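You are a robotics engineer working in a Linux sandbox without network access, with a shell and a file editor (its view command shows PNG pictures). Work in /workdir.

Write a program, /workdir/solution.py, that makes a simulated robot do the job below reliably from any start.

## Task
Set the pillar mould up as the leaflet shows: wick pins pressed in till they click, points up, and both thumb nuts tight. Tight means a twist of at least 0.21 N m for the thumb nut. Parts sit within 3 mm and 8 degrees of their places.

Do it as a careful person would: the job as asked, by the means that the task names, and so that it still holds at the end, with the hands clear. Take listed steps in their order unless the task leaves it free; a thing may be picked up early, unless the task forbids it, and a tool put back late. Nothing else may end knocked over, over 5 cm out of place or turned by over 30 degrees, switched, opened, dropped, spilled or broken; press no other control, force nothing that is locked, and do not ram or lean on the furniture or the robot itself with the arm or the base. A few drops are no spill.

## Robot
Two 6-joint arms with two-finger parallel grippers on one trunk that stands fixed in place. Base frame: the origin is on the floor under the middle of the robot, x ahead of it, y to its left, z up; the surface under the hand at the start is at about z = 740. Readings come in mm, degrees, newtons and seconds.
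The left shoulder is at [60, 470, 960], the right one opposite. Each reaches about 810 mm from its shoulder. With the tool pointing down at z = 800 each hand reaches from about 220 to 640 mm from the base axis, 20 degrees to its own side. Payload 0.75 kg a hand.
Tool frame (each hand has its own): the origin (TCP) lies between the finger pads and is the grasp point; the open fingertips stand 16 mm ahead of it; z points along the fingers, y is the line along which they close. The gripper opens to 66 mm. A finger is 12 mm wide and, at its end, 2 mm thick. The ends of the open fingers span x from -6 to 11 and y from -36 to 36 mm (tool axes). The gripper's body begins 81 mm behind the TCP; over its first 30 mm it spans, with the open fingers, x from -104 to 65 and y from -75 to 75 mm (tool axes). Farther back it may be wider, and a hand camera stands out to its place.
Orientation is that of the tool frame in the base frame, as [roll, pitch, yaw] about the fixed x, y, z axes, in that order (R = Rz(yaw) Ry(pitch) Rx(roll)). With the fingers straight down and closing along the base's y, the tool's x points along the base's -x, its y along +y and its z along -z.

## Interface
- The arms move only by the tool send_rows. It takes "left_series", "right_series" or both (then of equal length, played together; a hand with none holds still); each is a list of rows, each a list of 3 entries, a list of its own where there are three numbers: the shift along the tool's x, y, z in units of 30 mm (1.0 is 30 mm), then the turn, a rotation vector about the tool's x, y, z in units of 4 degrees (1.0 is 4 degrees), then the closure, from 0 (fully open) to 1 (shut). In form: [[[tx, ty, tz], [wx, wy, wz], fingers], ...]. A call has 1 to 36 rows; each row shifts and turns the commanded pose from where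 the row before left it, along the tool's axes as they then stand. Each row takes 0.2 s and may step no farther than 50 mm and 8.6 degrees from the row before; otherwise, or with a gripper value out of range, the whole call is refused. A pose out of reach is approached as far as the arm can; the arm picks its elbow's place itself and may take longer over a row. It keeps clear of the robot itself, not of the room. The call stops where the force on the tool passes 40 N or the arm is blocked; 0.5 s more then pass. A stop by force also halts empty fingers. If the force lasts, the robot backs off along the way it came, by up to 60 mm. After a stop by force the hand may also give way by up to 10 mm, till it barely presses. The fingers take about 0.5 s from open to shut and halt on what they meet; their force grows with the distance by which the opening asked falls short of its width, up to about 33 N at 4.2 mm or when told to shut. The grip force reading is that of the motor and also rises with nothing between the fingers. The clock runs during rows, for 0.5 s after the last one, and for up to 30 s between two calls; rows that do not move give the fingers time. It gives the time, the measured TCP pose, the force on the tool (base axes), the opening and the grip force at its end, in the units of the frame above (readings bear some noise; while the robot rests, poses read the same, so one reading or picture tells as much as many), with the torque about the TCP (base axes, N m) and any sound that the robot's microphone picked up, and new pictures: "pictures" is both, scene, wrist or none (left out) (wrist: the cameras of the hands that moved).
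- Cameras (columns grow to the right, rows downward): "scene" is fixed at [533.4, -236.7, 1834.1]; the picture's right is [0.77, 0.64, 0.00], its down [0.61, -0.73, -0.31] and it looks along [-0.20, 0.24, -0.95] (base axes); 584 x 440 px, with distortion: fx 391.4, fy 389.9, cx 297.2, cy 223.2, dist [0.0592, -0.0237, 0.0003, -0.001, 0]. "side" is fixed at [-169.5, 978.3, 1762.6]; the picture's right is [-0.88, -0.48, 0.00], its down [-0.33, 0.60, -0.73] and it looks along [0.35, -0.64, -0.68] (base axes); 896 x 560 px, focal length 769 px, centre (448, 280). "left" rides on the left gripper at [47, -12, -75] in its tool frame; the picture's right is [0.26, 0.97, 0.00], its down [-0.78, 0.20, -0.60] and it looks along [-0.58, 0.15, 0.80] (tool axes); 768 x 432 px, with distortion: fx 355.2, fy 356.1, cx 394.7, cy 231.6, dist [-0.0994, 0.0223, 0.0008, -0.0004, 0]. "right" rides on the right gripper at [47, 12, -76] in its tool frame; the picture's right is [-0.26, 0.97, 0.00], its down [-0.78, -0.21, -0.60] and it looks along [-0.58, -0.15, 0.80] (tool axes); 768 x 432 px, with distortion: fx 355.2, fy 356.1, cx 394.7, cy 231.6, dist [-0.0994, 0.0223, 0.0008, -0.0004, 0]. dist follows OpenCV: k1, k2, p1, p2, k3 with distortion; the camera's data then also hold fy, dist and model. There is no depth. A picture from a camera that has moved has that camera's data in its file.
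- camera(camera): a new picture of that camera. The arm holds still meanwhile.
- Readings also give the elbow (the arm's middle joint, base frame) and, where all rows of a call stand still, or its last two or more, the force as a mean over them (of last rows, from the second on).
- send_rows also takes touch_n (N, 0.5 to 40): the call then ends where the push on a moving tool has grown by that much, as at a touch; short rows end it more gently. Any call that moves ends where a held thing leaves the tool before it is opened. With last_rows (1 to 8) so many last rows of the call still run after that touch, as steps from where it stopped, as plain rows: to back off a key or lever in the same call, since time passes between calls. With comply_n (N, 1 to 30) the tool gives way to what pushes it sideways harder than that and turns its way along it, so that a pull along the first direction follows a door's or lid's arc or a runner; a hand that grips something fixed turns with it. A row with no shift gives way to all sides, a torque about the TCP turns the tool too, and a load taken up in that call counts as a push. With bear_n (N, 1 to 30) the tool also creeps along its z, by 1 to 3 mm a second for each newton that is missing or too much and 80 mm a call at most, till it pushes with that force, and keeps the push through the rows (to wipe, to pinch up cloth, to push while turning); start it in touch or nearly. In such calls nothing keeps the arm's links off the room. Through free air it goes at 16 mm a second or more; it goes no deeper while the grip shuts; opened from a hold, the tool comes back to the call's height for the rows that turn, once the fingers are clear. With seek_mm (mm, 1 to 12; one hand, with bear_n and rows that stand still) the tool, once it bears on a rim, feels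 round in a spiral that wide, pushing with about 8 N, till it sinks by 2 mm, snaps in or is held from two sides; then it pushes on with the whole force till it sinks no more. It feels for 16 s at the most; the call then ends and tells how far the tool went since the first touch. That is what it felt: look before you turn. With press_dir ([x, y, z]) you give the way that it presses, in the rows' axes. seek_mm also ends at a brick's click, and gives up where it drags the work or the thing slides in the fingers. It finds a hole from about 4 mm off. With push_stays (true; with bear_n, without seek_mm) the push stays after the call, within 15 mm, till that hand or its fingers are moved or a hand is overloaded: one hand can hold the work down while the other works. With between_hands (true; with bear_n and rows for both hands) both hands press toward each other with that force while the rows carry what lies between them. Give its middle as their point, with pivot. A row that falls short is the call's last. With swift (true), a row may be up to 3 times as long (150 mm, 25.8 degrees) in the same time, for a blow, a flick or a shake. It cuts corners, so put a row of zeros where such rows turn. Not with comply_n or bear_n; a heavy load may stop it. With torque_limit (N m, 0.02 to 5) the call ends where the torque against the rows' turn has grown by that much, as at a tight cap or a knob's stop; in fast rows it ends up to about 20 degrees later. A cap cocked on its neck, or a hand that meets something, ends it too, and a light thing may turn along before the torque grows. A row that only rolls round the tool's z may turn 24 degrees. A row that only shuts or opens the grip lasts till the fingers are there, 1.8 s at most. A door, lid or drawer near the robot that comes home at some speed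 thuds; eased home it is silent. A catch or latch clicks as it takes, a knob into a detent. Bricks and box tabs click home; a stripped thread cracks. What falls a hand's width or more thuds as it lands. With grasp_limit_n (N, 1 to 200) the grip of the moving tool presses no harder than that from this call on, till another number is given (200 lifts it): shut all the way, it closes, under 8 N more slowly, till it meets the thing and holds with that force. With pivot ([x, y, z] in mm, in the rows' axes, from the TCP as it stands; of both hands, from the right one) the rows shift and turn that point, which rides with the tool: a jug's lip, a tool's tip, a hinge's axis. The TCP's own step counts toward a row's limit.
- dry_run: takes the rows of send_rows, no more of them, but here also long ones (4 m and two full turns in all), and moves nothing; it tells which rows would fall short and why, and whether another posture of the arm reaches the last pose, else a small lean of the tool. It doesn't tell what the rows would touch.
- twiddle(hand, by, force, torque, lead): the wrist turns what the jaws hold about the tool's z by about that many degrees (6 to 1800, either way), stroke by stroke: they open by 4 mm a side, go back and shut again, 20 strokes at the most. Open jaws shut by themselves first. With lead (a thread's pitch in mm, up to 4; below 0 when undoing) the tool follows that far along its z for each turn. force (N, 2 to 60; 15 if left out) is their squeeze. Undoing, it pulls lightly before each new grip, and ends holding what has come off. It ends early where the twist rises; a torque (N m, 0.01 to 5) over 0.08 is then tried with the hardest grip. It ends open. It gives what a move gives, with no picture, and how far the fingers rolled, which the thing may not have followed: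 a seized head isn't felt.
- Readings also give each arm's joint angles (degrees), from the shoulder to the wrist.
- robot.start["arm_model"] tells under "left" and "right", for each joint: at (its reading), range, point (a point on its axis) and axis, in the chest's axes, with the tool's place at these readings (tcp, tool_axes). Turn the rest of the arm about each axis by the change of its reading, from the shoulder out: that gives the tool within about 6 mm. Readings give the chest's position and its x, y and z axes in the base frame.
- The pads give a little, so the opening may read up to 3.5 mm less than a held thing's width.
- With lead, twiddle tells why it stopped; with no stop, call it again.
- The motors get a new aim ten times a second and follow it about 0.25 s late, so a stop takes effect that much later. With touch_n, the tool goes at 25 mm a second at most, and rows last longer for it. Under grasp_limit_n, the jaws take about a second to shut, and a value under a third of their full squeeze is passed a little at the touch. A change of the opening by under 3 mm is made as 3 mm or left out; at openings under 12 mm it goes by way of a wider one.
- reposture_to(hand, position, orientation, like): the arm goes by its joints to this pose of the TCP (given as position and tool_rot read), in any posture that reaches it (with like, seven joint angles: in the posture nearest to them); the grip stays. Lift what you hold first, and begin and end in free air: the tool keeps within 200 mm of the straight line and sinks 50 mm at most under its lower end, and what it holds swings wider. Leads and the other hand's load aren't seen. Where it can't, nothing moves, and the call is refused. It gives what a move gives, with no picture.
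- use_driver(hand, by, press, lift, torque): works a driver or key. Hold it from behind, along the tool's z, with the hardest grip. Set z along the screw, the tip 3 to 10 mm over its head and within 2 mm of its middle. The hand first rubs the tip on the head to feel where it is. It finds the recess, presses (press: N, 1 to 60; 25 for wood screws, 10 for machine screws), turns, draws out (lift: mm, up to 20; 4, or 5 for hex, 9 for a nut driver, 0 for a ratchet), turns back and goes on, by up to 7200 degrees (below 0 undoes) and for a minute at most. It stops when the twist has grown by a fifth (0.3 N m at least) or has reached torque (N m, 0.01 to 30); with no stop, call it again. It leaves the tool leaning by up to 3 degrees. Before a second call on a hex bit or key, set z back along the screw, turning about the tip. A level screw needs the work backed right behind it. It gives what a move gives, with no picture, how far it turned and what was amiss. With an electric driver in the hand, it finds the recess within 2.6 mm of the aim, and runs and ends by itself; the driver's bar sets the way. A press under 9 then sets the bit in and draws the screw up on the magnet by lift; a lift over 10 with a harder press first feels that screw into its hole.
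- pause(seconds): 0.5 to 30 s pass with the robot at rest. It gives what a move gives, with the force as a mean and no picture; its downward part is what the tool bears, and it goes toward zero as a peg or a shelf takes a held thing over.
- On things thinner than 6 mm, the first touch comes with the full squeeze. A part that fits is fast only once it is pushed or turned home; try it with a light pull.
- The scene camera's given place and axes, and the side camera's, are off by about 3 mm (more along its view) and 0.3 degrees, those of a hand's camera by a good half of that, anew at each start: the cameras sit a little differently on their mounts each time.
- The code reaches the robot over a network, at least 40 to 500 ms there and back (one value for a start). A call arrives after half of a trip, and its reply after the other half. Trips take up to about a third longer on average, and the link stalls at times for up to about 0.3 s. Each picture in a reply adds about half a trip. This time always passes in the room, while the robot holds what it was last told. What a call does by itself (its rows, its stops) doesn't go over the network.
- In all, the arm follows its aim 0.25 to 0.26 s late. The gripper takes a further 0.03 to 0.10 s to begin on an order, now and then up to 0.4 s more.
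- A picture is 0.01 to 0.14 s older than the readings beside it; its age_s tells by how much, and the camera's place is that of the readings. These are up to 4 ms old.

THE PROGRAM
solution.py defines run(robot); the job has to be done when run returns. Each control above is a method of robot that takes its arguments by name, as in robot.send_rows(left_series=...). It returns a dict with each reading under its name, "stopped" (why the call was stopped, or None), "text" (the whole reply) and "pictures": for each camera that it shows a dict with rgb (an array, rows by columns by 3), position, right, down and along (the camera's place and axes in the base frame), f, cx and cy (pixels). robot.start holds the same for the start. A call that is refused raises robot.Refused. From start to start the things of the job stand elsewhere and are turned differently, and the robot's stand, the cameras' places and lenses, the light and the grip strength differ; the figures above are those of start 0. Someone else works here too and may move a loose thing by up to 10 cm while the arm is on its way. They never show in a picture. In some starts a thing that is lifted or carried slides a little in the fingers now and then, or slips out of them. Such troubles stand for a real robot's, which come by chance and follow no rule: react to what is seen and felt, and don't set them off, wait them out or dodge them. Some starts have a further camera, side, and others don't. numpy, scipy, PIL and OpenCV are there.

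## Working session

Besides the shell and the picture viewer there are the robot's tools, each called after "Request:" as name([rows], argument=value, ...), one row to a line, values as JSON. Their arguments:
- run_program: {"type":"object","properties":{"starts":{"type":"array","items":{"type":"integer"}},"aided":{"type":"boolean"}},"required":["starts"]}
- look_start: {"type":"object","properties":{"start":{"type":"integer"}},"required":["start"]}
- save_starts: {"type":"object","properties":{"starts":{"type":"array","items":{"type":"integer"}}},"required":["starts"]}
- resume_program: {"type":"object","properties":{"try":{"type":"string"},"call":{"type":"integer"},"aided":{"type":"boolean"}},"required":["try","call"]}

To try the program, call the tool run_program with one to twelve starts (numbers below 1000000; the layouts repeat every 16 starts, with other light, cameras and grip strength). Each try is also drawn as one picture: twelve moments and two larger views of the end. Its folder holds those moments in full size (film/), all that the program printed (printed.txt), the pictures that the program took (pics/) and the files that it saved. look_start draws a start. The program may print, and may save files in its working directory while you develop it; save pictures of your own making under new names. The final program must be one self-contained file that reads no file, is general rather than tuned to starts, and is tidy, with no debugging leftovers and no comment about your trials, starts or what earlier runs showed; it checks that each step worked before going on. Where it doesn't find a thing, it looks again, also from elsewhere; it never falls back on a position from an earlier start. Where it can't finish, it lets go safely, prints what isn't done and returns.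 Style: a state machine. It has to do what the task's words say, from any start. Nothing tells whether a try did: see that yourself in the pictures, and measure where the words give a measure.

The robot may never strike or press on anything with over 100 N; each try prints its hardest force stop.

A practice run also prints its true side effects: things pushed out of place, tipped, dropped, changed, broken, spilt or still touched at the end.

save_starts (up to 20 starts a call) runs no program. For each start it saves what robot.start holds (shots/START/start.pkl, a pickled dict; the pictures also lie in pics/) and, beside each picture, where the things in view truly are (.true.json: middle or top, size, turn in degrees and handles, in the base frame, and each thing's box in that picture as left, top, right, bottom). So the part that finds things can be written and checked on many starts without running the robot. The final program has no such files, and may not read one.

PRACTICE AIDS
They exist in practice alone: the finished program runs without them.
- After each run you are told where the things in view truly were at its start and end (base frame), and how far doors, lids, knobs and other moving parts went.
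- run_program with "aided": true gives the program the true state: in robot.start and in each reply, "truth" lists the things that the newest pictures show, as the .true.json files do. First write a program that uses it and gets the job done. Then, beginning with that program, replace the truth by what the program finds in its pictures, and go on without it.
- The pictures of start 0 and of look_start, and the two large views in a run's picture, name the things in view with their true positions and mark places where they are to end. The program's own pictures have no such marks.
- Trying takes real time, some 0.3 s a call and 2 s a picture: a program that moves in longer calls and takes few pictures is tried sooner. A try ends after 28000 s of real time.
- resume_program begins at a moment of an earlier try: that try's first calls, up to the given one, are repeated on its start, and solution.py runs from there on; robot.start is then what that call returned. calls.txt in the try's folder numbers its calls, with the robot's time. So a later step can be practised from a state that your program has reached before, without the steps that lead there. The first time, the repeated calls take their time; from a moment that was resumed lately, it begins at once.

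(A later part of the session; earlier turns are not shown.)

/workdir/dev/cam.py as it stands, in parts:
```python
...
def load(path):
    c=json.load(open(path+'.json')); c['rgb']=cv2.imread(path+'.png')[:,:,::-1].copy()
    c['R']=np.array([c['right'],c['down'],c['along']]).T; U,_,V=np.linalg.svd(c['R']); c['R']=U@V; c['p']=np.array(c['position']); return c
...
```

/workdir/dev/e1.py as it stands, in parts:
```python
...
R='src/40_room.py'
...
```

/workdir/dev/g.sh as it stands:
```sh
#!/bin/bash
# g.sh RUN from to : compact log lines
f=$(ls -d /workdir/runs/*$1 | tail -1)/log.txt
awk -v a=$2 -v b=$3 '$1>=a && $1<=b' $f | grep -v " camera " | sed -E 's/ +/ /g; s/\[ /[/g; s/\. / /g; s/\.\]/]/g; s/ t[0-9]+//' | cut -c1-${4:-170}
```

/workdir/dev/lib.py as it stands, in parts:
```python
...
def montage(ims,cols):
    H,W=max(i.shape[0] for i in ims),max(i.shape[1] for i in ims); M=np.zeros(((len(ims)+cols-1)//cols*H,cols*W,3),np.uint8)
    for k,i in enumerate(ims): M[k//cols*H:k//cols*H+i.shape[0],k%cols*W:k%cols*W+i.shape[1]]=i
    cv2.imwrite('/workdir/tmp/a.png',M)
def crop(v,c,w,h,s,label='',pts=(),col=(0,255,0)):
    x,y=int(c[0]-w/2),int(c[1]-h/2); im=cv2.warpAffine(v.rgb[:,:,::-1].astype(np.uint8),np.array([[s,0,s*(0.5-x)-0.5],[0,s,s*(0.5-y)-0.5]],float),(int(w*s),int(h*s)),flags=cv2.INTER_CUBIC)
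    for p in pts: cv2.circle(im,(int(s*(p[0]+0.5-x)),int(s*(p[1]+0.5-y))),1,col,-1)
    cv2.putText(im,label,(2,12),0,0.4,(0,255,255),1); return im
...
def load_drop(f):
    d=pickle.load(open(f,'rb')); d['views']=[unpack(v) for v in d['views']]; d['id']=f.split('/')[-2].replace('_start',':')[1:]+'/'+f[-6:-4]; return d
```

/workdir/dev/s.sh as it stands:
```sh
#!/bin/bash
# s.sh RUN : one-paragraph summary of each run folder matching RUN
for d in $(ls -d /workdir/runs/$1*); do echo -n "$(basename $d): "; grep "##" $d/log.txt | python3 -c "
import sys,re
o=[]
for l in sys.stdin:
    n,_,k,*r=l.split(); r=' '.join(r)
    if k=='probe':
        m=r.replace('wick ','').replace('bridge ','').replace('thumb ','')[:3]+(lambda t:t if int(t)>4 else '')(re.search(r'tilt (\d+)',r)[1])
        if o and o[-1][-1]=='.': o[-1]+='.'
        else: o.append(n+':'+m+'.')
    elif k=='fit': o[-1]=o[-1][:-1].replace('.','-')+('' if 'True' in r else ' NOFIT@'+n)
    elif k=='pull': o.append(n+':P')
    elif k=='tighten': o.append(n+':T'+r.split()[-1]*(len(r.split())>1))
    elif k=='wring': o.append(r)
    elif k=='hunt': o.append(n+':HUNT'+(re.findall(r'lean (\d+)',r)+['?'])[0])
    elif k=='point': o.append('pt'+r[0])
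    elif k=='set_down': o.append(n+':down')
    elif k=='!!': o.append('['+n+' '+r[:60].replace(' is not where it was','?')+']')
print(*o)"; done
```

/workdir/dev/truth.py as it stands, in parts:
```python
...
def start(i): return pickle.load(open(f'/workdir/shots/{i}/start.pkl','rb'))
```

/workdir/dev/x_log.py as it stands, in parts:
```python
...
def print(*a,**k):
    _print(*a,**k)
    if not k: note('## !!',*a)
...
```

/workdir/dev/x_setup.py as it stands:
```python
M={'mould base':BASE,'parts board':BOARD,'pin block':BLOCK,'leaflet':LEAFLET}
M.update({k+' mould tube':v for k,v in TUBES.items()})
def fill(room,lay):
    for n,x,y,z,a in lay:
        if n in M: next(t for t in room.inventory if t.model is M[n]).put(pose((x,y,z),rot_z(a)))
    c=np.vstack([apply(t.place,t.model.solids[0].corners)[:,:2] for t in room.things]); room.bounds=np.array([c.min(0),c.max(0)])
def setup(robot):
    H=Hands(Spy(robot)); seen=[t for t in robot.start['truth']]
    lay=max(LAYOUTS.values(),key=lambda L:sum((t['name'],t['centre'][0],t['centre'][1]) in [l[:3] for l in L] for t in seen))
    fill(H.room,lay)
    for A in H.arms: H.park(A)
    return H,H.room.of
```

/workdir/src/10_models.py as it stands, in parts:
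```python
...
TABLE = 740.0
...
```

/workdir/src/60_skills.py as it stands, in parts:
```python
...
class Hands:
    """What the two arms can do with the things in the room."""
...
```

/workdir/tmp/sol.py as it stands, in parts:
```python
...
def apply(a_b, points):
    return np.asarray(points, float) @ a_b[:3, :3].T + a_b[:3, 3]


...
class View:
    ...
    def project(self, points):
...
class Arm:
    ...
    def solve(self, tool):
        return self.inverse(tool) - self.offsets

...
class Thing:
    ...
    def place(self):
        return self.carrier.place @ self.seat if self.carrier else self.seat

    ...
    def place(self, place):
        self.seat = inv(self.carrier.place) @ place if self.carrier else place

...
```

Request:
run_program(starts=[96,98,99,101,104,105,106,107,109,110,111,103], aided=true)

```text
start 96: the program ran to its end; ended at 788 s after 481 calls; force stops 0; side effects: mould round was dropped, not set down; mould square was dropped, not set down; mould hexagonal was dropped, not set down; picture: runs/035_start96/film.png
truly, at the start (base frame, mm): mould base middle [379.0, 114.0, 809.0], turned 172.0 degrees; square mould tube middle [425.0, 449.0, 782.0], turned -119.0 degrees; round mould tube middle [298.0, 496.0, 782.0], turned -5.0 degrees; hexagonal mould tube middle [295.0, 298.0, 782.0], turned -42.0 degrees; bridge bar middle [421.0, -274.0, 771.0], turned -112.0 degrees; washer middle [372.0, -168.0, 764.0], turned -112.0 degrees; washer middle [352.0, -218.0, 764.0], turned -112.0 degrees; wick pin middle [509.0, 378.0, 803.0], turned -93.0 degrees; wick pin middle [507.0, 328.0, 803.0], turned -93.0 degrees; wick pin middle [504.0, 278.0, 803.0], turned -93.0 degrees; thumb nut middle [332.0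, -268.0, 770.0], turned -112.0 degrees; thumb nut middle [312.0, -318.0, 770.0], turned -112.0 degrees; pin block middle [508.0, 329.0, 757.0], turned -93.0 degrees; parts board middle [379.0, -258.0, 753.0], turned -112.0 degrees; leaflet middle [657.0, 67.0, 873.0], turned -91.0 degrees
truly, at the end (base frame, mm): mould base middle [379.0, 114.0, 809.0], turned 172.0 degrees; square mould tube middle [450.0, 104.0, 800.0], turned -98.0 degrees; round mould tube middle [379.0, 114.0, 800.0], turned -42.0 degrees; hexagonal mould tube middle [307.0, 125.0, 800.0], turned -68.0 degrees; bridge bar middle [421.0, -274.0, 771.0], turned -112.0 degrees; washer middle [372.0, -168.0, 764.0], turned -112.0 degrees; washer middle [352.0, -218.0, 764.0], turned -112.0 degrees; wick pin middle [307.0, 125.0, 813.0], turned 94.0 degrees; wick pin middle [450.0, 103.0, 814.0], turned -40.0 degrees; wick pin middle [379.0, 114.0, 814.0], turned 9.0 degrees; thumb nut middle [332.0, -268.0, 770.0], turned -112.0 degrees; thumb nut middle [312.0, -318.0, 770.0], turned -112.0 degrees; parts board middle [379.0, -258.0, 753.0], turned -112.0 degrees; pin block middle [505.0, 327.0, 757.0], turned -93.0 degrees
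fit: the wick pin slipped out
fit: the square tube slipped out
fit: the round tube slipped out
fit: the hexagonal tube slipped out
Not done: bridge bar, washer, washer, thumb nut, thumb nut, tightening, tightening

start 98: the program ran to its end; ended at 943 s after 624 calls; force stops 0; side effects: none; picture: runs/035_start98/film.png
truly, at the start (base frame, mm): mould base middle [396.0, 19.0, 809.0], turned -79.0 degrees; square mould tube middle [350.0, 318.0, 782.0], turned 143.0 degrees; round mould tube middle [474.0, 443.0, 782.0], turned 93.0 degrees; hexagonal mould tube middle [514.0, 101.0, 782.0], turned 15.0 degrees; bridge bar middle [493.0, -321.0, 771.0], turned -96.0 degrees; washer middle [417.0, -231.0, 764.0], turned -96.0 degrees; washer middle [411.0, -285.0, 764.0], turned -96.0 degrees; wick pin middle [490.0, 342.0, 803.0], turned -77.0 degrees; wick pin middle [502.0, 294.0, 803.0], turned -77.0 degrees; wick pin middle [513.0, 245.0, 803.0], turned -77.0 degrees; thumb nut middle [405.0, -339.0, 770.0], turned -96.0 degrees; thumb nut middle [399.0, -392.0, 770.0], turned -96.0 degrees; parts board middle [448.0, -316.0, 753.0], turned -96.0 degrees; pin block middle [503.0, 295.0, 757.0], turned -77.0 degrees
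truly, at the end (base frame, mm): mould base middle [351.0, -34.0, 809.0], turned -94.0 degrees; square mould tube middle [356.0, 38.0, 800.0], turned 176.0 degrees; round mould tube middle [351.0, -34.0, 800.0], turned 41.0 degrees; hexagonal mould tube middle [345.0, -106.0, 800.0], turned -154.0 degrees; bridge bar middle [426.0, -152.0, 762.0], turned -94.0 degrees; washer middle [416.0, -233.0, 764.0], turned -89.0 degrees; washer middle [411.0, -285.0, 764.0], turned -96.0 degrees; wick pin middle [345.0, -106.0, 813.0], turned -154.0 degrees; wick pin middle [351.0, -34.0, 813.0], turned -85.0 degrees; wick pin middle [356.0, 38.0, 813.0], turned 70.0 degrees; thumb nut middle [405.0, -339.0, 770.0], turned -96.0 degrees; thumb nut middle [399.0, -392.0, 770.0], turned -96.0 degrees; parts board middle [448.0, -316.0, 753.0], turned -96.0 degrees; pin block middle [503.0, 294.0, 757.0], turned -77.0 degrees
fit: the bridge bar slipped out
fit: the base is not where it was
fit: the base is not where it was
fit: the base is not where it was
fit: the base is not where it was
fit: the base is not where it was
fit: the base is not where it was
fit: the base is not where it was
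fit: the base is not where it was
fit: the base is not where it was
fit: the base is not where it was
Not done: bridge bar, washer, washer, thumb nut, thumb nut, tightening, tightening

start 99: the program ran to its end; ended at 1438 s after 762 calls; force stops 0; side effects: none; picture: runs/035_start99/film.png
truly, at the start (base frame, mm): mould base middle [503.0, 67.0, 809.0], turned 24.0 degrees; square mould tube middle [401.0, 316.0, 782.0], turned -86.0 degrees; round mould tube middle [394.0, 245.0, 782.0], turned 160.0 degrees; hexagonal mould tube middle [621.0, 403.0, 782.0], turned 159.0 degrees; bridge bar middle [469.0, -293.0, 771.0], turned -109.0 degrees; washer middle [414.0, -189.0, 764.0], turned -109.0 degrees; washer middle [397.0, -241.0, 764.0], turned -109.0 degrees; wick pin middle [508.0, 403.0, 803.0], turned -78.0 degrees; wick pin middle [519.0, 355.0, 803.0], turned -78.0 degrees; wick pin middle [529.0, 306.0, 803.0], turned -78.0 degrees; thumb nut middle [380.0, -292.0, 770.0], turned -109.0 degrees; thumb nut middle [362.0, -343.0, 770.0], turned -109.0 degrees; parts board middle [426.0, -279.0, 753.0], turned -109.0 degrees; pin block middle [520.0, 356.0, 757.0], turned -78.0 degrees
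truly, at the end (base frame, mm): mould base middle [381.0, 29.0, 809.0], turned 105.0 degrees; square mould tube middle [401.0, -40.0, 800.0], turned -75.0 degrees; round mould tube middle [381.0, 29.0, 800.0], turned 154.0 degrees; hexagonal mould tube middle [362.0, 99.0, 800.0], turned 105.0 degrees; bridge bar middle [381.0, 29.0, 848.0], turned -75.0 degrees; washer middle [349.0, 146.0, 855.0], turned -88.0 degrees; washer middle [413.0, -88.0, 855.0], turned -89.0 degrees; wick pin middle [362.0, 99.0, 813.0], turned -93.0 degrees; wick pin middle [381.0, 29.0, 813.0], turned -74.0 degrees; wick pin middle [400.0, -40.0, 813.0], turned -118.0 degrees; thumb nut middle [414.0, -89.0, 873.0], turned -59.0 degrees; thumb nut middle [349.0, 147.0, 873.0], turned -108.0 degrees; parts board middle [426.0, -279.0, 753.0], turned -109.0 degrees; pin block middle [520.0, 355.0, 757.0], turned -78.0 degrees
pick: the hexagonal tube is not where it was
fit: the washer slipped out
fit: the thumb nut slipped out
fit: the thumb nut slipped out
Not done: tightening, tightening

start 101: the program ran to its end; ended at 3276 s after 1543 calls; force stops 0; side effects: none; picture: runs/035_start101/film.png
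truly, at the start (base frame, mm): mould base middle [504.0, -36.0, 809.0], turned -178.0 degrees; square mould tube middle [687.0, 214.0, 782.0], turned 17.0 degrees; round mould tube middle [382.0, 150.0, 782.0], turned -36.0 degrees; hexagonal mould tube middle [457.0, 430.0, 782.0], turned 111.0 degrees; bridge bar middle [528.0, -245.0, 771.0], turned -71.0 degrees; washer middle [421.0, -197.0, 764.0], turned -71.0 degrees; washer middle [439.0, -248.0, 764.0], turned -71.0 degrees; wick pin middle [536.0, 317.0, 803.0], turned -85.0 degrees; wick pin middle [540.0, 268.0, 803.0], turned -85.0 degrees; wick pin middle [545.0, 218.0, 803.0], turned -85.0 degrees; thumb nut middle [457.0, -299.0, 770.0], turned -71.0 degrees; thumb nut middle [475.0, -349.0, 770.0], turned -71.0 degrees; pin block middle [542.0, 269.0, 757.0], turned -85.0 degrees; parts board middle [486.0, -260.0, 753.0], turned -71.0 degrees
truly, at the end (base frame, mm): mould base middle [379.0, 198.0, 809.0], turned 92.0 degrees; square mould tube middle [687.0, 214.0, 782.0], turned 17.0 degrees; round mould tube middle [577.0, 440.0, 782.0], turned 11.0 degrees; hexagonal mould tube middle [457.0, 430.0, 782.0], turned 111.0 degrees; bridge bar middle [528.0, -245.0, 771.0], turned -71.0 degrees; washer middle [421.0, -197.0, 764.0], turned -71.0 degrees; washer middle [439.0, -248.0, 764.0], turned -71.0 degrees; wick pin middle [379.0, 198.0, 813.0], turned -14.0 degrees; wick pin middle [482.0, 200.0, 742.0], turned 0.0 degrees; wick pin middle [421.0, 112.0, 760.0], turned -58.0 degrees; thumb nut middle [457.0, -299.0, 770.0], turned -71.0 degrees; thumb nut middle [475.0, -349.0, 770.0], turned -71.0 degrees
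fit: the wick pin slipped out
search: the wick pin was not found
fit: the wick pin slipped out
fit: the wick pin slipped out
choose: no way to go on was found
choose: no way to go on was found
pick: the wick pin is not where it was
pick: the wick pin slipped out
pick: the fingers missed the wick pin
choose: no way to go on was found
choose: no way to go on was found
choose: no way to go on was found
choose: no way to go on was found
Not done: wick pin, square tube, round tube, hexagonal tube, bridge bar, washer, washer, thumb nut, thumb nut, tightening, tightening

start 104: the program ran to its end; ended at 768 s after 458 calls; force stops 0; side effects: none; picture: runs/035_start104/film.png
truly, at the start (base frame, mm): mould base middle [532.0, 41.0, 809.0], turned -55.0 degrees; square mould tube middle [361.0, 484.0, 782.0], turned 159.0 degrees; round mould tube middle [408.0, 393.0, 782.0], turned -71.0 degrees; hexagonal mould tube middle [417.0, 274.0, 782.0], turned 11.0 degrees; bridge bar middle [504.0, -257.0, 771.0], turned -98.0 degrees; washer middle [431.0, -165.0, 764.0], turned -98.0 degrees; washer middle [423.0, -219.0, 764.0], turned -98.0 degrees; wick pin middle [570.0, 342.0, 803.0], turned -95.0 degrees; wick pin middle [566.0, 292.0, 803.0], turned -95.0 degrees; wick pin middle [561.0, 242.0, 803.0], turned -95.0 degrees; thumb nut middle [416.0, -272.0, 770.0], turned -98.0 degrees; thumb nut middle [409.0, -326.0, 770.0], turned -98.0 degrees; pin block middle [567.0, 293.0, 757.0], turned -95.0 degrees; parts board middle [459.0, -251.0, 753.0], turned -98.0 degrees
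truly, at the end (base frame, mm): mould base middle [351.0, -30.0, 809.0], turned -98.0 degrees; square mould tube middle [361.0, 41.0, 800.0], turned 82.0 degrees; round mould tube middle [351.0, -30.0, 800.0], turned -132.0 degrees; hexagonal mould tube middle [342.0, -101.0, 800.0], turned 82.0 degrees; bridge bar middle [455.0, -149.0, 757.0], turned -88.0 degrees; washer middle [431.0, -165.0, 764.0], turned -99.0 degrees; washer middle [423.0, -219.0, 764.0], turned -98.0 degrees; wick pin middle [342.0, -102.0, 813.0], turned 180.0 degrees; wick pin middle [351.0, -30.0, 813.0], turned -106.0 degrees; wick pin middle [360.0, 41.0, 814.0], turned 72.0 degrees; thumb nut middle [434.0, -273.0, 767.0], turned -96.0 degrees; thumb nut middle [409.0, -326.0, 770.0], turned -98.0 degrees; parts board middle [459.0, -251.0, 753.0], turned -98.0 degrees
set_down: the hexagonal tube slipped out
fit: the bridge bar slipped out
choose: no way to go on was found
choose: no way to go on was found
choose: no way to go on was found
choose: no way to go on was found
choose: no way to go on was found
choose: no way to go on was found
choose: no way to go on was found
choose: no way to go on was found
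choose: no way to go on was found
Not done: bridge bar, washer, washer, thumb nut, thumb nut, tightening, tightening

start 105: the program ran to its end; ended at 628 s after 315 calls; force stops 0; side effects: none; picture: runs/035_start105/film.png
truly, at the start (base frame, mm): mould base middle [300.0, 229.0, 809.0], turned -92.0 degrees; square mould tube middle [505.0, 158.0, 782.0], turned 72.0 degrees; round mould tube middle [540.0, 518.0, 782.0], turned -49.0 degrees; hexagonal mould tube middle [322.0, 13.0, 782.0], turned -37.0 degrees; bridge bar middle [415.0, -283.0, 771.0], turned -113.0 degrees; washer middle [368.0, -176.0, 764.0], turned -113.0 degrees; washer middle [347.0, -226.0, 764.0], turned -113.0 degrees; wick pin middle [397.0, 274.0, 803.0], turned -82.0 degrees; wick pin middle [404.0, 224.0, 803.0], turned -82.0 degrees; wick pin middle [411.0, 175.0, 803.0], turned -82.0 degrees; thumb nut middle [326.0, -275.0, 770.0], turned -113.0 degrees; thumb nut middle [305.0, -325.0, 770.0], turned -113.0 degrees; pin block middle [406.0, 225.0, 757.0], turned -82.0 degrees; parts board middle [374.0, -266.0, 753.0], turned -113.0 degrees; leaflet middle [733.0, 78.0, 873.0], turned -85.0 degrees
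truly, at the end (base frame, mm): mould base middle [300.0, 229.0, 809.0], turned -92.0 degrees; square mould tube middle [505.0, 158.0, 782.0], turned 72.0 degrees; round mould tube middle [540.0, 518.0, 782.0], turned -49.0 degrees; hexagonal mould tube middle [322.0, 13.0, 782.0], turned -37.0 degrees; bridge bar middle [415.0, -283.0, 771.0], turned -113.0 degrees; washer middle [368.0, -176.0, 764.0], turned -113.0 degrees; washer middle [347.0, -226.0, 764.0], turned -113.0 degrees; wick pin middle [299.0, 229.0, 814.0], turned -91.0 degrees; wick pin middle [302.0, 301.0, 814.0], turned 54.0 degrees; wick pin middle [374.0, 243.0, 742.0], turned -173.0 degrees; thumb nut middle [326.0, -275.0, 770.0], turned -113.0 degrees; thumb nut middle [305.0, -325.0, 770.0], turned -113.0 degrees; parts board middle [374.0, -266.0, 753.0], turned -113.0 degrees; pin block middle [405.0, 224.0, 757.0], turned -83.0 degrees
fit: the wick pin slipped out
search: the wick pin was not found
choose: no way to go on was found
choose: no way to go on was found
choose: no way to go on was found
choose: no way to go on was found
choose: no way to go on was found
choose: no way to go on was found
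choose: no way to go on was found
choose: no way to go on was found
choose: no way to go on was found
Not done: wick pin, square tube, round tube, hexagonal tube, bridge bar, washer, washer, thumb nut, thumb nut, tightening, tightening

start 106: the program ran to its end; ended at 1001 s after 433 calls; force stops 0; side effects: none; picture: runs/035_start106/film.png
truly, at the start (base frame, mm): mould base middle [510.0, 24.0, 809.0], turned -111.0 degrees; square mould tube middle [621.0, 367.0, 782.0], turned 70.0 degrees; round mould tube middle [342.0, 195.0, 782.0], turned -104.0 degrees; hexagonal mould tube middle [371.0, -118.0, 782.0], turned 14.0 degrees; bridge bar middle [520.0, -312.0, 771.0], turned -87.0 degrees; washer middle [431.0, -235.0, 764.0], turned -87.0 degrees; washer middle [433.0, -289.0, 764.0], turned -87.0 degrees; wick pin middle [491.0, 371.0, 803.0], turned -124.0 degrees; wick pin middle [463.0, 329.0, 803.0], turned -124.0 degrees; wick pin middle [435.0, 288.0, 803.0], turned -124.0 degrees; thumb nut middle [436.0, -343.0, 770.0], turned -87.0 degrees; thumb nut middle [438.0, -397.0, 770.0], turned -87.0 degrees; parts board middle [475.0, -314.0, 753.0], turned -87.0 degrees; pin block middle [465.0, 329.0, 757.0], turned -124.0 degrees
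truly, at the end (base frame, mm): mould base middle [427.0, 110.0, 809.0], turned -133.0 degrees; square mould tube middle [621.0, 367.0, 782.0], turned 70.0 degrees; round mould tube middle [362.0, 340.0, 782.0], turned -72.0 degrees; hexagonal mould tube middle [371.0, -118.0, 782.0], turned 14.0 degrees; bridge bar middle [520.0, -312.0, 771.0], turned -87.0 degrees; washer middle [431.0, -235.0, 764.0], turned -87.0 degrees; washer middle [433.0, -289.0, 764.0], turned -87.0 degrees; wick pin middle [557.0, 372.0, 742.0], turned -49.0 degrees; wick pin middle [546.0, 302.0, 742.0], turned 134.0 degrees; wick pin middle [406.0, 181.0, 742.0], turned -48.0 degrees; thumb nut middle [436.0, -343.0, 770.0], turned -87.0 degrees; thumb nut middle [438.0, -397.0, 770.0], turned -87.0 degrees; pin block middle [464.0, 328.0, 757.0], turned -123.0 degrees; parts board middle [475.0, -314.0, 753.0], turned -87.0 degrees
fit: the wick pin slipped out
fit: the wick pin slipped out
set_down: the left arm was stopped
set_down: the wick pin slipped out
fit: the wick pin slipped out
choose: no way to go on was found
choose: no way to go on was found
choose: no way to go on was found
choose: no way to go on was found
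choose: no way to go on was found
choose: no way to go on was found
choose: no way to go on was found
choose: no way to go on was found
Not done: wick pin, wick pin, wick pin, square tube, round tube, hexagonal tube, bridge bar, washer, washer, thumb nut, thumb nut, tightening, tightening

start 107: the program ran to its end; ended at 803 s after 469 calls; force stops 0; side effects: none; picture: runs/035_start107/film.png
truly, at the start (base frame, mm): mould base middle [401.0, -17.0, 809.0], turned -127.0 degrees; square mould tube middle [355.0, 177.0, 782.0], turned -87.0 degrees; round mould tube middle [392.0, 380.0, 782.0], turned 70.0 degrees; hexagonal mould tube middle [523.0, 413.0, 782.0], turned -117.0 degrees; bridge bar middle [450.0, -363.0, 771.0], turned -78.0 degrees; washer middle [350.0, -301.0, 764.0], turned -78.0 degrees; washer middle [361.0, -354.0, 764.0], turned -78.0 degrees; wick pin middle [610.0, 284.0, 803.0], turned -102.0 degrees; wick pin middle [600.0, 235.0, 803.0], turned -102.0 degrees; wick pin middle [589.0, 186.0, 803.0], turned -102.0 degrees; thumb nut middle [372.0, -407.0, 770.0], turned -78.0 degrees; thumb nut middle [383.0, -460.0, 770.0], turned -78.0 degrees; pin block middle [601.0, 236.0, 757.0], turned -102.0 degrees; leaflet middle [660.0, -171.0, 873.0], turned -85.0 degrees; parts board middle [406.0, -372.0, 753.0], turned -78.0 degrees
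truly, at the end (base frame, mm): mould base middle [358.0, -56.0, 809.0], turned -63.0 degrees; square mould tube middle [325.0, 8.0, 800.0], turned -153.0 degrees; round mould tube middle [358.0, -56.0, 800.0], turned 53.0 degrees; hexagonal mould tube middle [392.0, -120.0, 800.0], turned -123.0 degrees; bridge bar middle [427.0, -229.0, 745.0], turned -16.0 degrees; washer middle [350.0, -301.0, 764.0], turned -78.0 degrees; washer middle [361.0, -354.0, 764.0], turned -78.0 degrees; wick pin middle [325.0, 8.0, 813.0], turned -88.0 degrees; wick pin middle [358.0, -56.0, 813.0], turned -3.0 degrees; wick pin middle [391.0, -120.0, 813.0], turned -92.0 degrees; thumb nut middle [372.0, -407.0, 770.0], turned -78.0 degrees; thumb nut middle [383.0, -460.0, 770.0], turned -78.0 degrees; parts board middle [406.0, -372.0, 753.0], turned -78.0 degrees
fit: the bridge bar slipped out
pick: the fingers missed the bridge bar
choose: no way to go on was found
choose: no way to go on was found
choose: no way to go on was found
pick: the bridge bar is not where it was
choose: no way to go on was found
choose: no way to go on was found
choose: no way to go on was found
choose: no way to go on was found
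choose: no way to go on was found
Not done: bridge bar, washer, washer, thumb nut, thumb nut, tightening, tightening

start 109: the program ran to its end; ended at 421 s after 234 calls; force stops 0; side effects: none; picture: runs/035_start109/film.png
truly, at the start (base frame, mm): mould base middle [512.0, 83.0, 809.0], turned 104.0 degrees; square mould tube middle [665.0, 533.0, 782.0], turned -32.0 degrees; round mould tube middle [412.0, 504.0, 782.0], turned 151.0 degrees; hexagonal mould tube middle [371.0, 250.0, 782.0], turned 71.0 degrees; bridge bar middle [563.0, -268.0, 771.0], turned -78.0 degrees; washer middle [463.0, -206.0, 764.0], turned -78.0 degrees; washer middle [474.0, -259.0, 764.0], turned -78.0 degrees; wick pin middle [483.0, 396.0, 803.0], turned -100.0 degrees; wick pin middle [475.0, 346.0, 803.0], turned -100.0 degrees; wick pin middle [466.0, 297.0, 803.0], turned -100.0 degrees; thumb nut middle [486.0, -312.0, 770.0], turned -78.0 degrees; thumb nut middle [497.0, -365.0, 770.0], turned -78.0 degrees; pin block middle [477.0, 347.0, 757.0], turned -100.0 degrees; leaflet middle [754.0, 107.0, 873.0], turned -101.0 degrees; parts board middle [519.0, -277.0, 753.0], turned -78.0 degrees
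truly, at the end (base frame, mm): mould base middle [410.0, 110.0, 809.0], turned 58.0 degrees; square mould tube middle [665.0, 533.0, 782.0], turned -32.0 degrees; round mould tube middle [412.0, 504.0, 782.0], turned 151.0 degrees; hexagonal mould tube middle [369.0, 254.0, 782.0], turned 73.0 degrees; bridge bar middle [563.0, -268.0, 771.0], turned -78.0 degrees; washer middle [463.0, -206.0, 764.0], turned -78.0 degrees; washer middle [474.0, -259.0, 764.0], turned -78.0 degrees; wick pin middle [483.0, 395.0, 803.0], turned -100.0 degrees; wick pin middle [474.0, 346.0, 803.0], turned -100.0 degrees; wick pin middle [417.0, 197.0, 760.0], turned -31.0 degrees; thumb nut middle [486.0, -312.0, 770.0], turned -78.0 degrees; thumb nut middle [497.0, -365.0, 770.0], turned -78.0 degrees; pin block middle [476.0, 347.0, 757.0], turned -100.0 degrees
fit: the wick pin slipped out
pick: the fingers missed the wick pin
set_down: the left arm was stopped
set_down: the left arm was stopped
set_down: the left arm was stopped
set_down: the left arm was stopped
set_down: the left arm was stopped
set_down: the left arm was stopped
set_down: the left arm was stopped
recover: the left arm was stopped
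recover: the left arm was stopped
Not done: wick pin, wick pin, wick pin, square tube, round tube, hexagonal tube, bridge bar, washer, washer, thumb nut, thumb nut, tightening, tightening

start 110: the program ran to its end; ended at 749 s after 431 calls; force stops 0; side effects: none; picture: runs/035_start110/film.png
truly, at the start (base frame, mm): mould base middle [314.0, -169.0, 809.0], turned 97.0 degrees; square mould tube middle [434.0, 11.0, 782.0], turned -178.0 degrees; round mould tube middle [563.0, 76.0, 782.0], turned -54.0 degrees; hexagonal mould tube middle [289.0, 329.0, 782.0], turned -97.0 degrees; bridge bar middle [552.0, -330.0, 771.0], turned -99.0 degrees; washer middle [481.0, -237.0, 764.0], turned -99.0 degrees; washer middle [473.0, -290.0, 764.0], turned -99.0 degrees; wick pin middle [537.0, 304.0, 803.0], turned -86.0 degrees; wick pin middle [540.0, 254.0, 803.0], turned -86.0 degrees; wick pin middle [543.0, 204.0, 803.0], turned -86.0 degrees; thumb nut middle [464.0, -343.0, 770.0], turned -99.0 degrees; thumb nut middle [456.0, -397.0, 770.0], turned -99.0 degrees; parts board middle [508.0, -323.0, 753.0], turned -99.0 degrees; pin block middle [542.0, 255.0, 757.0], turned -86.0 degrees; leaflet middle [746.0, -153.0, 873.0], turned -94.0 degrees
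truly, at the end (base frame, mm): mould base middle [313.0, 120.0, 809.0], turned 91.0 degrees; square mould tube middle [443.0, -2.0, 782.0], turned -172.0 degrees; round mould tube middle [563.0, 76.0, 782.0], turned -54.0 degrees; hexagonal mould tube middle [289.0, 329.0, 782.0], turned -97.0 degrees; bridge bar middle [552.0, -330.0, 771.0], turned -99.0 degrees; washer middle [481.0, -237.0, 764.0], turned -99.0 degrees; washer middle [473.0, -290.0, 764.0], turned -99.0 degrees; wick pin middle [463.0, 246.0, 742.0], turned -52.0 degrees; wick pin middle [312.0, 120.0, 813.0], turned -98.0 degrees; wick pin middle [313.0, 48.0, 813.0], turned -15.0 degrees; thumb nut middle [464.0, -343.0, 770.0], turned -99.0 degrees; thumb nut middle [456.0, -397.0, 770.0], turned -99.0 degrees; parts board middle [508.0, -323.0, 753.0], turned -99.0 degrees
fit: the wick pin slipped out
fit: the wick pin slipped out
choose: no way to go on was found
choose: no way to go on was found
choose: no way to go on was found
choose: no way to go on was found
choose: no way to go on was found
choose: no way to go on was found
choose: no way to go on was found
choose: no way to go on was found
choose: no way to go on was found
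choose: no way to go on was found
Not done: wick pin, square tube, round tube, hexagonal tube, bridge bar, washer, washer, thumb nut, thumb nut, tightening, tightening

start 111: the program ran to its end; ended at 704 s after 449 calls; force stops 0; side effects: none; picture: runs/035_start111/film.png
truly, at the start (base frame, mm): mould base middle [353.0, 91.0, 809.0], turned -74.0 degrees; square mould tube middle [554.0, 524.0, 782.0], turned 88.0 degrees; round mould tube middle [686.0, 318.0, 782.0], turned -11.0 degrees; hexagonal mould tube middle [560.0, 175.0, 782.0], turned 160.0 degrees; bridge bar middle [542.0, -216.0, 771.0], turned -103.0 degrees; washer middle [478.0, -118.0, 764.0], turned -103.0 degrees; washer middle [465.0, -171.0, 764.0], turned -103.0 degrees; wick pin middle [470.0, 428.0, 803.0], turned -107.0 degrees; wick pin middle [455.0, 380.0, 803.0], turned -107.0 degrees; wick pin middle [440.0, 332.0, 803.0], turned -107.0 degrees; thumb nut middle [453.0, -223.0, 770.0], turned -103.0 degrees; thumb nut middle [440.0, -276.0, 770.0], turned -103.0 degrees; pin block middle [457.0, 380.0, 757.0], turned -107.0 degrees; parts board middle [498.0, -206.0, 753.0], turned -103.0 degrees; leaflet middle [747.0, -9.0, 873.0], turned -80.0 degrees
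truly, at the end (base frame, mm): mould base middle [321.0, -177.0, 809.0], turned -94.0 degrees; square mould tube middle [326.0, -105.0, 800.0], turned -4.0 degrees; round mould tube middle [321.0, -177.0, 800.0], turned -84.0 degrees; hexagonal mould tube middle [315.0, -249.0, 800.0], turned 146.0 degrees; bridge bar middle [414.0, -135.0, 752.0], turned -94.0 degrees; washer middle [478.0, -118.0, 764.0], turned -103.0 degrees; washer middle [465.0, -171.0, 764.0], turned -103.0 degrees; wick pin middle [315.0, -249.0, 813.0], turned 161.0 degrees; wick pin middle [321.0, -177.0, 813.0], turned 132.0 degrees; wick pin middle [326.0, -105.0, 813.0], turned 57.0 degrees; thumb nut middle [453.0, -223.0, 770.0], turned -103.0 degrees; thumb nut middle [440.0, -276.0, 770.0], turned -103.0 degrees; pin block middle [456.0, 379.0, 757.0], turned -107.0 degrees
fit: the bridge bar slipped out
choose: no way to go on was found
choose: no way to go on was found
choose: no way to go on was found
choose: no way to go on was found
choose: no way to go on was found
choose: no way to go on was found
choose: no way to go on was found
choose: no way to go on was found
choose: no way to go on was found
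choose: no way to go on was found
Not done: bridge bar, washer, washer, thumb nut, thumb nut, tightening, tightening

start 103: the program ran to its end; ended at 728 s after 337 calls; force stops 0; side effects: none; picture: runs/035_start103/film.png
truly, at the start (base frame, mm): mould base middle [363.0, -176.0, 809.0], turned -12.0 degrees; square mould tube middle [275.0, -4.0, 782.0], turned 62.0 degrees; round mould tube middle [249.0, 365.0, 782.0], turned -74.0 degrees; hexagonal mould tube middle [467.0, -5.0, 782.0], turned -89.0 degrees; bridge bar middle [395.0, -424.0, 771.0], turned -75.0 degrees; washer middle [293.0, -367.0, 764.0], turned -75.0 degrees; washer middle [306.0, -420.0, 764.0], turned -75.0 degrees; wick pin middle [392.0, 224.0, 803.0], turned -109.0 degrees; wick pin middle [375.0, 177.0, 803.0], turned -109.0 degrees; wick pin middle [359.0, 130.0, 803.0], turned -109.0 degrees; thumb nut middle [320.0, -472.0, 770.0], turned -75.0 degrees; thumb nut middle [334.0, -524.0, 770.0], turned -75.0 degrees; pin block middle [377.0, 177.0, 757.0], turned -109.0 degrees; parts board middle [352.0, -436.0, 753.0], turned -75.0 degrees; leaflet middle [702.0, -117.0, 873.0], turned -105.0 degrees
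truly, at the end (base frame, mm): mould base middle [277.0, 11.0, 809.0], turned -82.0 degrees; square mould tube middle [272.0, 255.0, 782.0], turned 90.0 degrees; round mould tube middle [249.0, 365.0, 782.0], turned -74.0 degrees; hexagonal mould tube middle [467.0, -5.0, 782.0], turned -89.0 degrees; bridge bar middle [395.0, -424.0, 771.0], turned -75.0 degrees; washer middle [293.0, -367.0, 764.0], turned -75.0 degrees; washer middle [306.0, -420.0, 764.0], turned -75.0 degrees; wick pin middle [392.0, 224.0, 803.0], turned -109.0 degrees; wick pin middle [375.0, 177.0, 803.0], turned -109.0 degrees; wick pin middle [276.0, 96.0, 772.0], turned 124.0 degrees; thumb nut middle [320.0, -472.0, 770.0], turned -75.0 degrees; thumb nut middle [334.0, -524.0, 770.0], turned -75.0 degrees; parts board middle [352.0, -436.0, 753.0], turned -75.0 degrees; pin block middle [377.0, 177.0, 757.0], turned -109.0 degrees
fit: the wick pin slipped out
pick: the left arm was stopped
pick: the left arm was stopped
pick: the left arm was stopped
pick: the left arm was stopped
pick: the left arm was stopped
pick: the left arm was stopped
pick: the left arm was stopped
pick: the left arm was stopped
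pick: the left arm was stopped
pick: the left arm was stopped
Not done: wick pin, wick pin, wick pin, square tube, round tube, hexagonal tube, bridge bar, washer, washer, thumb nut, thumb nut, tightening, tightening
```

```bash
cd /workdir; bash dev/s.sh 035 | sed -E 's/\[[0-9]+ choose: no way to go on was found\]/NW/g' | cut -c1-700; bash dev/g.sh 029_start29 476 482 230; bash dev/g.sh 031_start49 611 616 230; cat tmp/m1.txt tmp/m2.txt | wc -l;  cat tmp/m1.txt tmp/m2.txt | grep -B1 '!!' | cut -c1-300
```

```text
035_start101: 87:down 108:P 131:P 158:P [174 fit: the wick pin slipped out] 196:HUNT? 211:HUNT? 227:HUNT? 243:HUNT? 259:HUNT? 275:HUNT? [275 search: the wick pin was not found] 301:HUNT? 316:HUNT? 332:HUNT? 348:HUNT? 364:HUNT113 [380 fit: the wick pin slipped out] 406:HUNT? 420:HUNT? 436:HUNT? 452:HUNT? 468:HUNT91 ptT 507:down ptF ptT 550:down ptT 587:down ptF ptT 628:down ptF ptF ptF ptF ptF ptT 682:down ptT 710:pin55--- 748:down 774:pin [791 fit: the wick pin slipped out] 817:HUNT? 831:HUNT? 847:HUNT? 863:HUNT? 879:HUNT? 894:HUNT90 ptT 927:down ptF ptT 968:down ptF ptF ptF ptT 1026:down ptF ptT 1067:down ptF ptF ptF ptT 1121:down ptT 1155:pin55 1160:down 1190:pin NW NW 1229:P [1233 pick: t
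035_start103: 85:down 107:P 126:P 149:P 169:P 188:P 211:P [225 fit: the wick pin slipped out] 247:HUNT93 [251 pick: the left arm was stopped] [260 pick: the left arm was stopped] [269 pick: the left arm was stopped] [278 pick: the left arm was stopped] [287 pick: the left arm was stopped] [296 pick: the left arm was stopped] [305 pick: the left arm was stopped] [314 pick: the left arm was stopped] [323 pick: the left arm was stopped] [332 pick: the left arm was stopped] [335 Not done: wick pin, wick pin, wick pin, square tube, round t]
035_start104: [71 set_down: the hexagonal tube slipped out] 94:HUNT90 120:down 142:P 162:pin 198:pin 228:pin 257:squ 282:rou 312:hex 338:P 357:P 375:P [386 fit: the bridge bar slipped out] 412:HUNT0 NW NW NW NW NW NW NW NW NW [456 Not done: bridge bar, washer, washer, thumb nut, thumb nut, ]
035_start105: [67 fit: the wick pin slipped out] 89:HUNT? 105:HUNT? 121:HUNT? 137:HUNT? 153:HUNT? 169:HUNT? [169 search: the wick pin was not found] 195:HUNT? 211:HUNT92 232:pin 261:pin NW NW NW NW NW NW NW NW NW [313 Not done: wick pin, square tube, round tube, hexagonal tube,]
035_start106: 76:P 101:P [115 fit: the wick pin slipped out] 137:HUNT93 [150 fit: the wick pin slipped out] 172:HUNT? 187:HUNT? 203:HUNT? 219:HUNT90 ptT 250:down ptT 278:pin65. [283 set_down: the left arm was stopped] [304 set_down: the wick pin slipped out] 330:HUNT90 [343 fit: the wick pin slipped out] 369:HUNT89 NW NW NW 407:down NW NW NW NW NW [431 Not done: wick pin, wick pin, wick pin, square tube, round t]
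035_start107: 79:P 112:pin 145:pin5 178:pin9 209:squ 238:rou 270:hex 301:P 324:P [338 fit: the bridge bar slipped out] 360:HUNT3 [370 pick: the fingers missed the bridge bar] NW NW NW 412:P 433:P [437 pick: the bridge bar?] NW NW NW NW NW [467 Not done: bridge bar, washer, washer, thumb nut, thumb nut, ]
035_start109: 74:P 97:P [111 fit: the wick pin slipped out] 130:HUNT89 ptT [151 pick: the fingers missed the wick pin] ptT [173 set_down: the left arm was stopped] [179 set_down: the left arm was stopped] [185 set_down: the left arm was stopped] [191 set_down: the left arm was stopped] [197 set_down: the left arm was stopped] [203 set_down: the left arm was stopped] [209 set_down: the left arm was stopped] [212 recover: the left arm was stopped] [215 recover: the left arm was stopped] 232:down [232 Not done: wick pin, wick pin, wick pin, square tube, round t]
035_start110: 85:P 107:P [120 fit: the wick pin slipped out] 142:HUNT79 ptT 176:down ptT 214:down ptT 249:pin59 254:down 284:pin 319:pin [342 fit: the wick pin slipped out] 364:HUNT89 NW NW NW 396:P NW NW NW NW NW NW NW [429 Not done: wick pin, square tube, round tube, hexagonal tube,]
035_start111: 72:P 104:pin 145:pin 186:pin 217:squ 247:hex5 285:down 311:rou 344:P [357 fit: the bridge bar slipped out] 379:HUNT11 NW NW 409:P NW NW NW NW NW NW NW NW [447 Not done: bridge bar, washer, washer, thumb nut, thumb nut, ]
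035_start96: [69 fit: the wick pin slipped out] 91:HUNT90 112:pin ptT 150:down ptT 179:pin60-- 212:down 234:pin 268:pin [288 fit: the square tube slipped out] 307:HUNT0 335:squ- [375 fit: the round tube slipped out] 394:HUNT0 419:rou [435 fit: the hexagonal tube slipped out] 454:HUNT0 474:hex [479 Not done: bridge bar, washer, washer, thumb nut, thumb nut, ]
035_start98: 76:P 101:pin 131:pin 163:pin 194:squ 220:rou 254:hex 283:P [297 fit: the bridge bar slipped out] 319:HUNT11 356:bar30..... [432 fit: the base?] 446:bar34.... [518 fit: the base?] 542:bar33. [548 fit: the base?] [556 fit: the base?] [564 fit: the base?] [572 fit: the base?] [580 fit: the base?] [588 fit: the base?] [596 fit: the base?] [604 fit: the base?] 622:down [622 Not done: bridge bar, washer, washer, thumb nut, thumb nut, ]
035_start99: 72:P 94:P 115:pin 145:pin 185:pin 213:squ 237:rou [246 pick: the hexagonal tube?] 291:down 312:hex 339:P 361:P 394:bar9 [410 fit: the washer slipped out] 436:HUNT0 461:was 498:was38--- [539 fit: the thumb nut slipped out] 565:HUNT90 601:down 637:down 677:nut [693 fit: the thumb nut slipped out] 719:HUNT0 755:nut31 [760 Not done: tightening, tightening]
476 glide<pick<pick r [563.2 -265.8 780.9] F [3 1 4] T -0.06 w 44.0 0 
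477 nudge<settle<pick r [562.1 -266.3 777.4] F [8 3 3] T 0.0 w 44.0 0 
478 grip<pick<pick r [561.8 -266.3 776.9] F [-6 -2 2] T -0.02 w 21.6 33 
479 glide<pick<pick r [560.9 -266.8 796.4] F [5 1 -9] T -0.01 w 21.6 33 
480 travel<travel<hover r [465.1 -112.2 915.2] F [6 6 2] T -0.03 w 0.0 24 heard: thud | stopped in row 10 (right hand): the held thing left the tool; the commanded pose is now the measured one
480 ## !! fit: the bridge bar slipped out
480 ## !! Not done: bridge bar, washer, washer, thumb nut, thumb nut, tightening, tightening
481 travel<park<finish r [283.7 -453 1075.5] F [10 1 5] T 0.05 w 0.0 24 
482 travel<park<finish r [233.1 -472.8 1062 ] F [8 2 4] T 0.01 w 0.0 24 
611 nudge<settle<pick r [470.4 -438.1 778.9] F [-3 0 4] T -0.04 w 50.9 0 
612 grip<pick<pick r [470.3 -438.5 778.5] F [-2 -0 5] T -0.07 w 29.0 33 
613 glide<pick<pick r [469.1 -438.4 798.5] F [4 1 -10] T 0.03 w 29.0 34 
614 travel<travel<hover r [469.3 -433.8 907.8] F [1 0 1] T -0.01 w 0.0 24 stopped in row 5 (right hand): the held thing left the tool; the commanded pose is now the measured one
614 ## !! fit: the thumb nut slipped out
614 ## !! Not done: thumb nut, tightening, tightening
615 travel<park<finish r [288.6 -471 1052.5] F [10 1 4] T -0.01 w 0.0 24 
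616 travel<park<finish r [239.5 -476 1062.3] F [8 0 5] T 0.02 w 0.0 24 
86
```

```bash
cd /workdir && for a in "103 249 251" "109 171 173" "109 211 212" "106 280 283"; do set -- $a; bash dev/g.sh 035_start$1 $2 $3 420; echo; done; grep "## choose" runs/035_start103/log.txt | tail -2;  grep "## choose" runs/035_start109/log.txt | tail -9 | head -3
```

```text
249 travel<travel<pick l [249.7 185 901.6] F [2 -3 4] T 0.01 w 65.9 0 
250 travel<travel<pick l [270 143.6 857.3] F [-4 12 4] T 0.24 w 65.9 0 
251 travel<travel<pick l [271.3 142.1 854.4] F [-3 12 4] T 0.2 w 65.9 0 left hand out of reach, approached as far as the arm can: row 1 (row 1: the arm would meet the robot's body; short by 14.0 mm and 1.0 degrees)
251 ## !! pick: the left arm was stopped

171 grip<pick<pick l [419.7 196.7 773.1] F [-6 8 5] T -0.03 w 2.8 33 
172 glide<pick<pick l [419.4 197.2 808.8] F [1 -1 -7] T -0.2 w 2.8 33 
173 travel<travel<hover l [461.5 288 950.1] F [-25 5 -2] T 0.21 w 2.8 33 left hand out of reach, approached as far as the arm can: row 20 (row 20: joint 5 at its end (1 is at the shoulder); short by 4.0 mm and 2.0 degrees)
173 ## !! set_down: the left arm was stopped

211 glide<back_off<recover l [465.6 285.9 950.5] F [-19 5 -0] T 0.04 w 2.8 33 
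212 travel<travel<inspect l [466.4 286.5 950.7] F [-9 2 -4] T 0.02 w 2.8 32 left hand out of reach, approached as far as the arm can: row 2 (row 2: joint 5 at its end (1 is at the shoulder); short by 9.0 mm and 0.0 degrees)
212 ## !! recover: the left arm was stopped

280 hold wick pin 0.61 17 slid [1.9 0.2 -8.9] [-0 0 0]
280 ## sink False [9.47 1.97 -9.29]
281 glide<fit<set_down l [438.9 331.5 813.6] F [9 0 -11] T -0.05 w 2.7 29 
282 travel<travel<hover l [421.1 347.3 854.1] F [11 -0 -10] T 0.21 w 2.7 29 
283 travel<travel<hover l [156.3 385.3 874.2] F [13 -1 -2] T -0.03 w 2.7 29 left hand out of reach, approached as far as the arm can: row 24 (row 24: the arm would meet the robot's body; short by 7.0 mm and 4.0 degrees)
283 ## !! set_down: the left arm was stopped

320 ## choose PICK left wick pin tilt 40 (array([370., 131., 764.]), 0, 51)
329 ## choose PICK left wick pin tilt 40 (array([370., 131., 764.]), 0, 51)
97 ## choose PICK left wick pin tilt 0 -72.0
130 ## choose PICK left wick pin tilt 60 (array([560., 265., 742.]), 90, 66)
157 ## choose PICK left wick pin tilt 55 (array([463., 298., 761.]), 0, 50)
```

```bash
cd /workdir/dev && cat >> lib.py <<'E'
class _R: start=pickle.load(open('/workdir/shots/0/start.pkl','rb'))
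def restore(d):
    H=Hands(_R); R=H.room; R.bounds=d['bounds']
    for t,(seat,c,f) in zip(R.inventory,d['state']):
        t.seat,t.carrier,t.fallen=seat,(R.inventory[c] if c is not None else None),f; t.foot=TABLE+(seat[2,3] if c is not None else 0)
    A=getattr(H,d['side']); A.mount,A.offsets,A.opening=d['mount'],d['offsets'],d['opening']; A.joints=A.solve(d['views'][-1].place@inv(A.mount))
    return H,R,A,R.inventory[d['index']]
E
cat > pt.py <<'E'
from lib import *
ims=[]
for f in sorted(glob.glob('../runs/035*/point_*.pkl')):
    d=load_drop(f); H,R,A,th=restore(d); v=d['views'][0]
    ends=v.project(apply(inv(v.place)@th.place,[(0,0,110),(0,0,0)]))
    ims.append(np.hstack([crop(v,e,50,50,2,f[17:20]+':'+f[-8:-4] if k==0 else '') for k,e in enumerate(ends)]+[np.zeros((100,6,3),np.uint8)]))
print(len(ims)); montage(ims,7)
print([t for t in d['truth'] if 'pin' in t['name']][:1])
E
python3 pt.py
```

```text
47
[{'name': 'wick pin', 'centre': [509.0, 376.0, 803.0], 'size': [4.0, 4.0, 110.0], 'yaw': -93.0, 'tilt': 3, 'foot_top_z': [748.0, 858.0]}]
```

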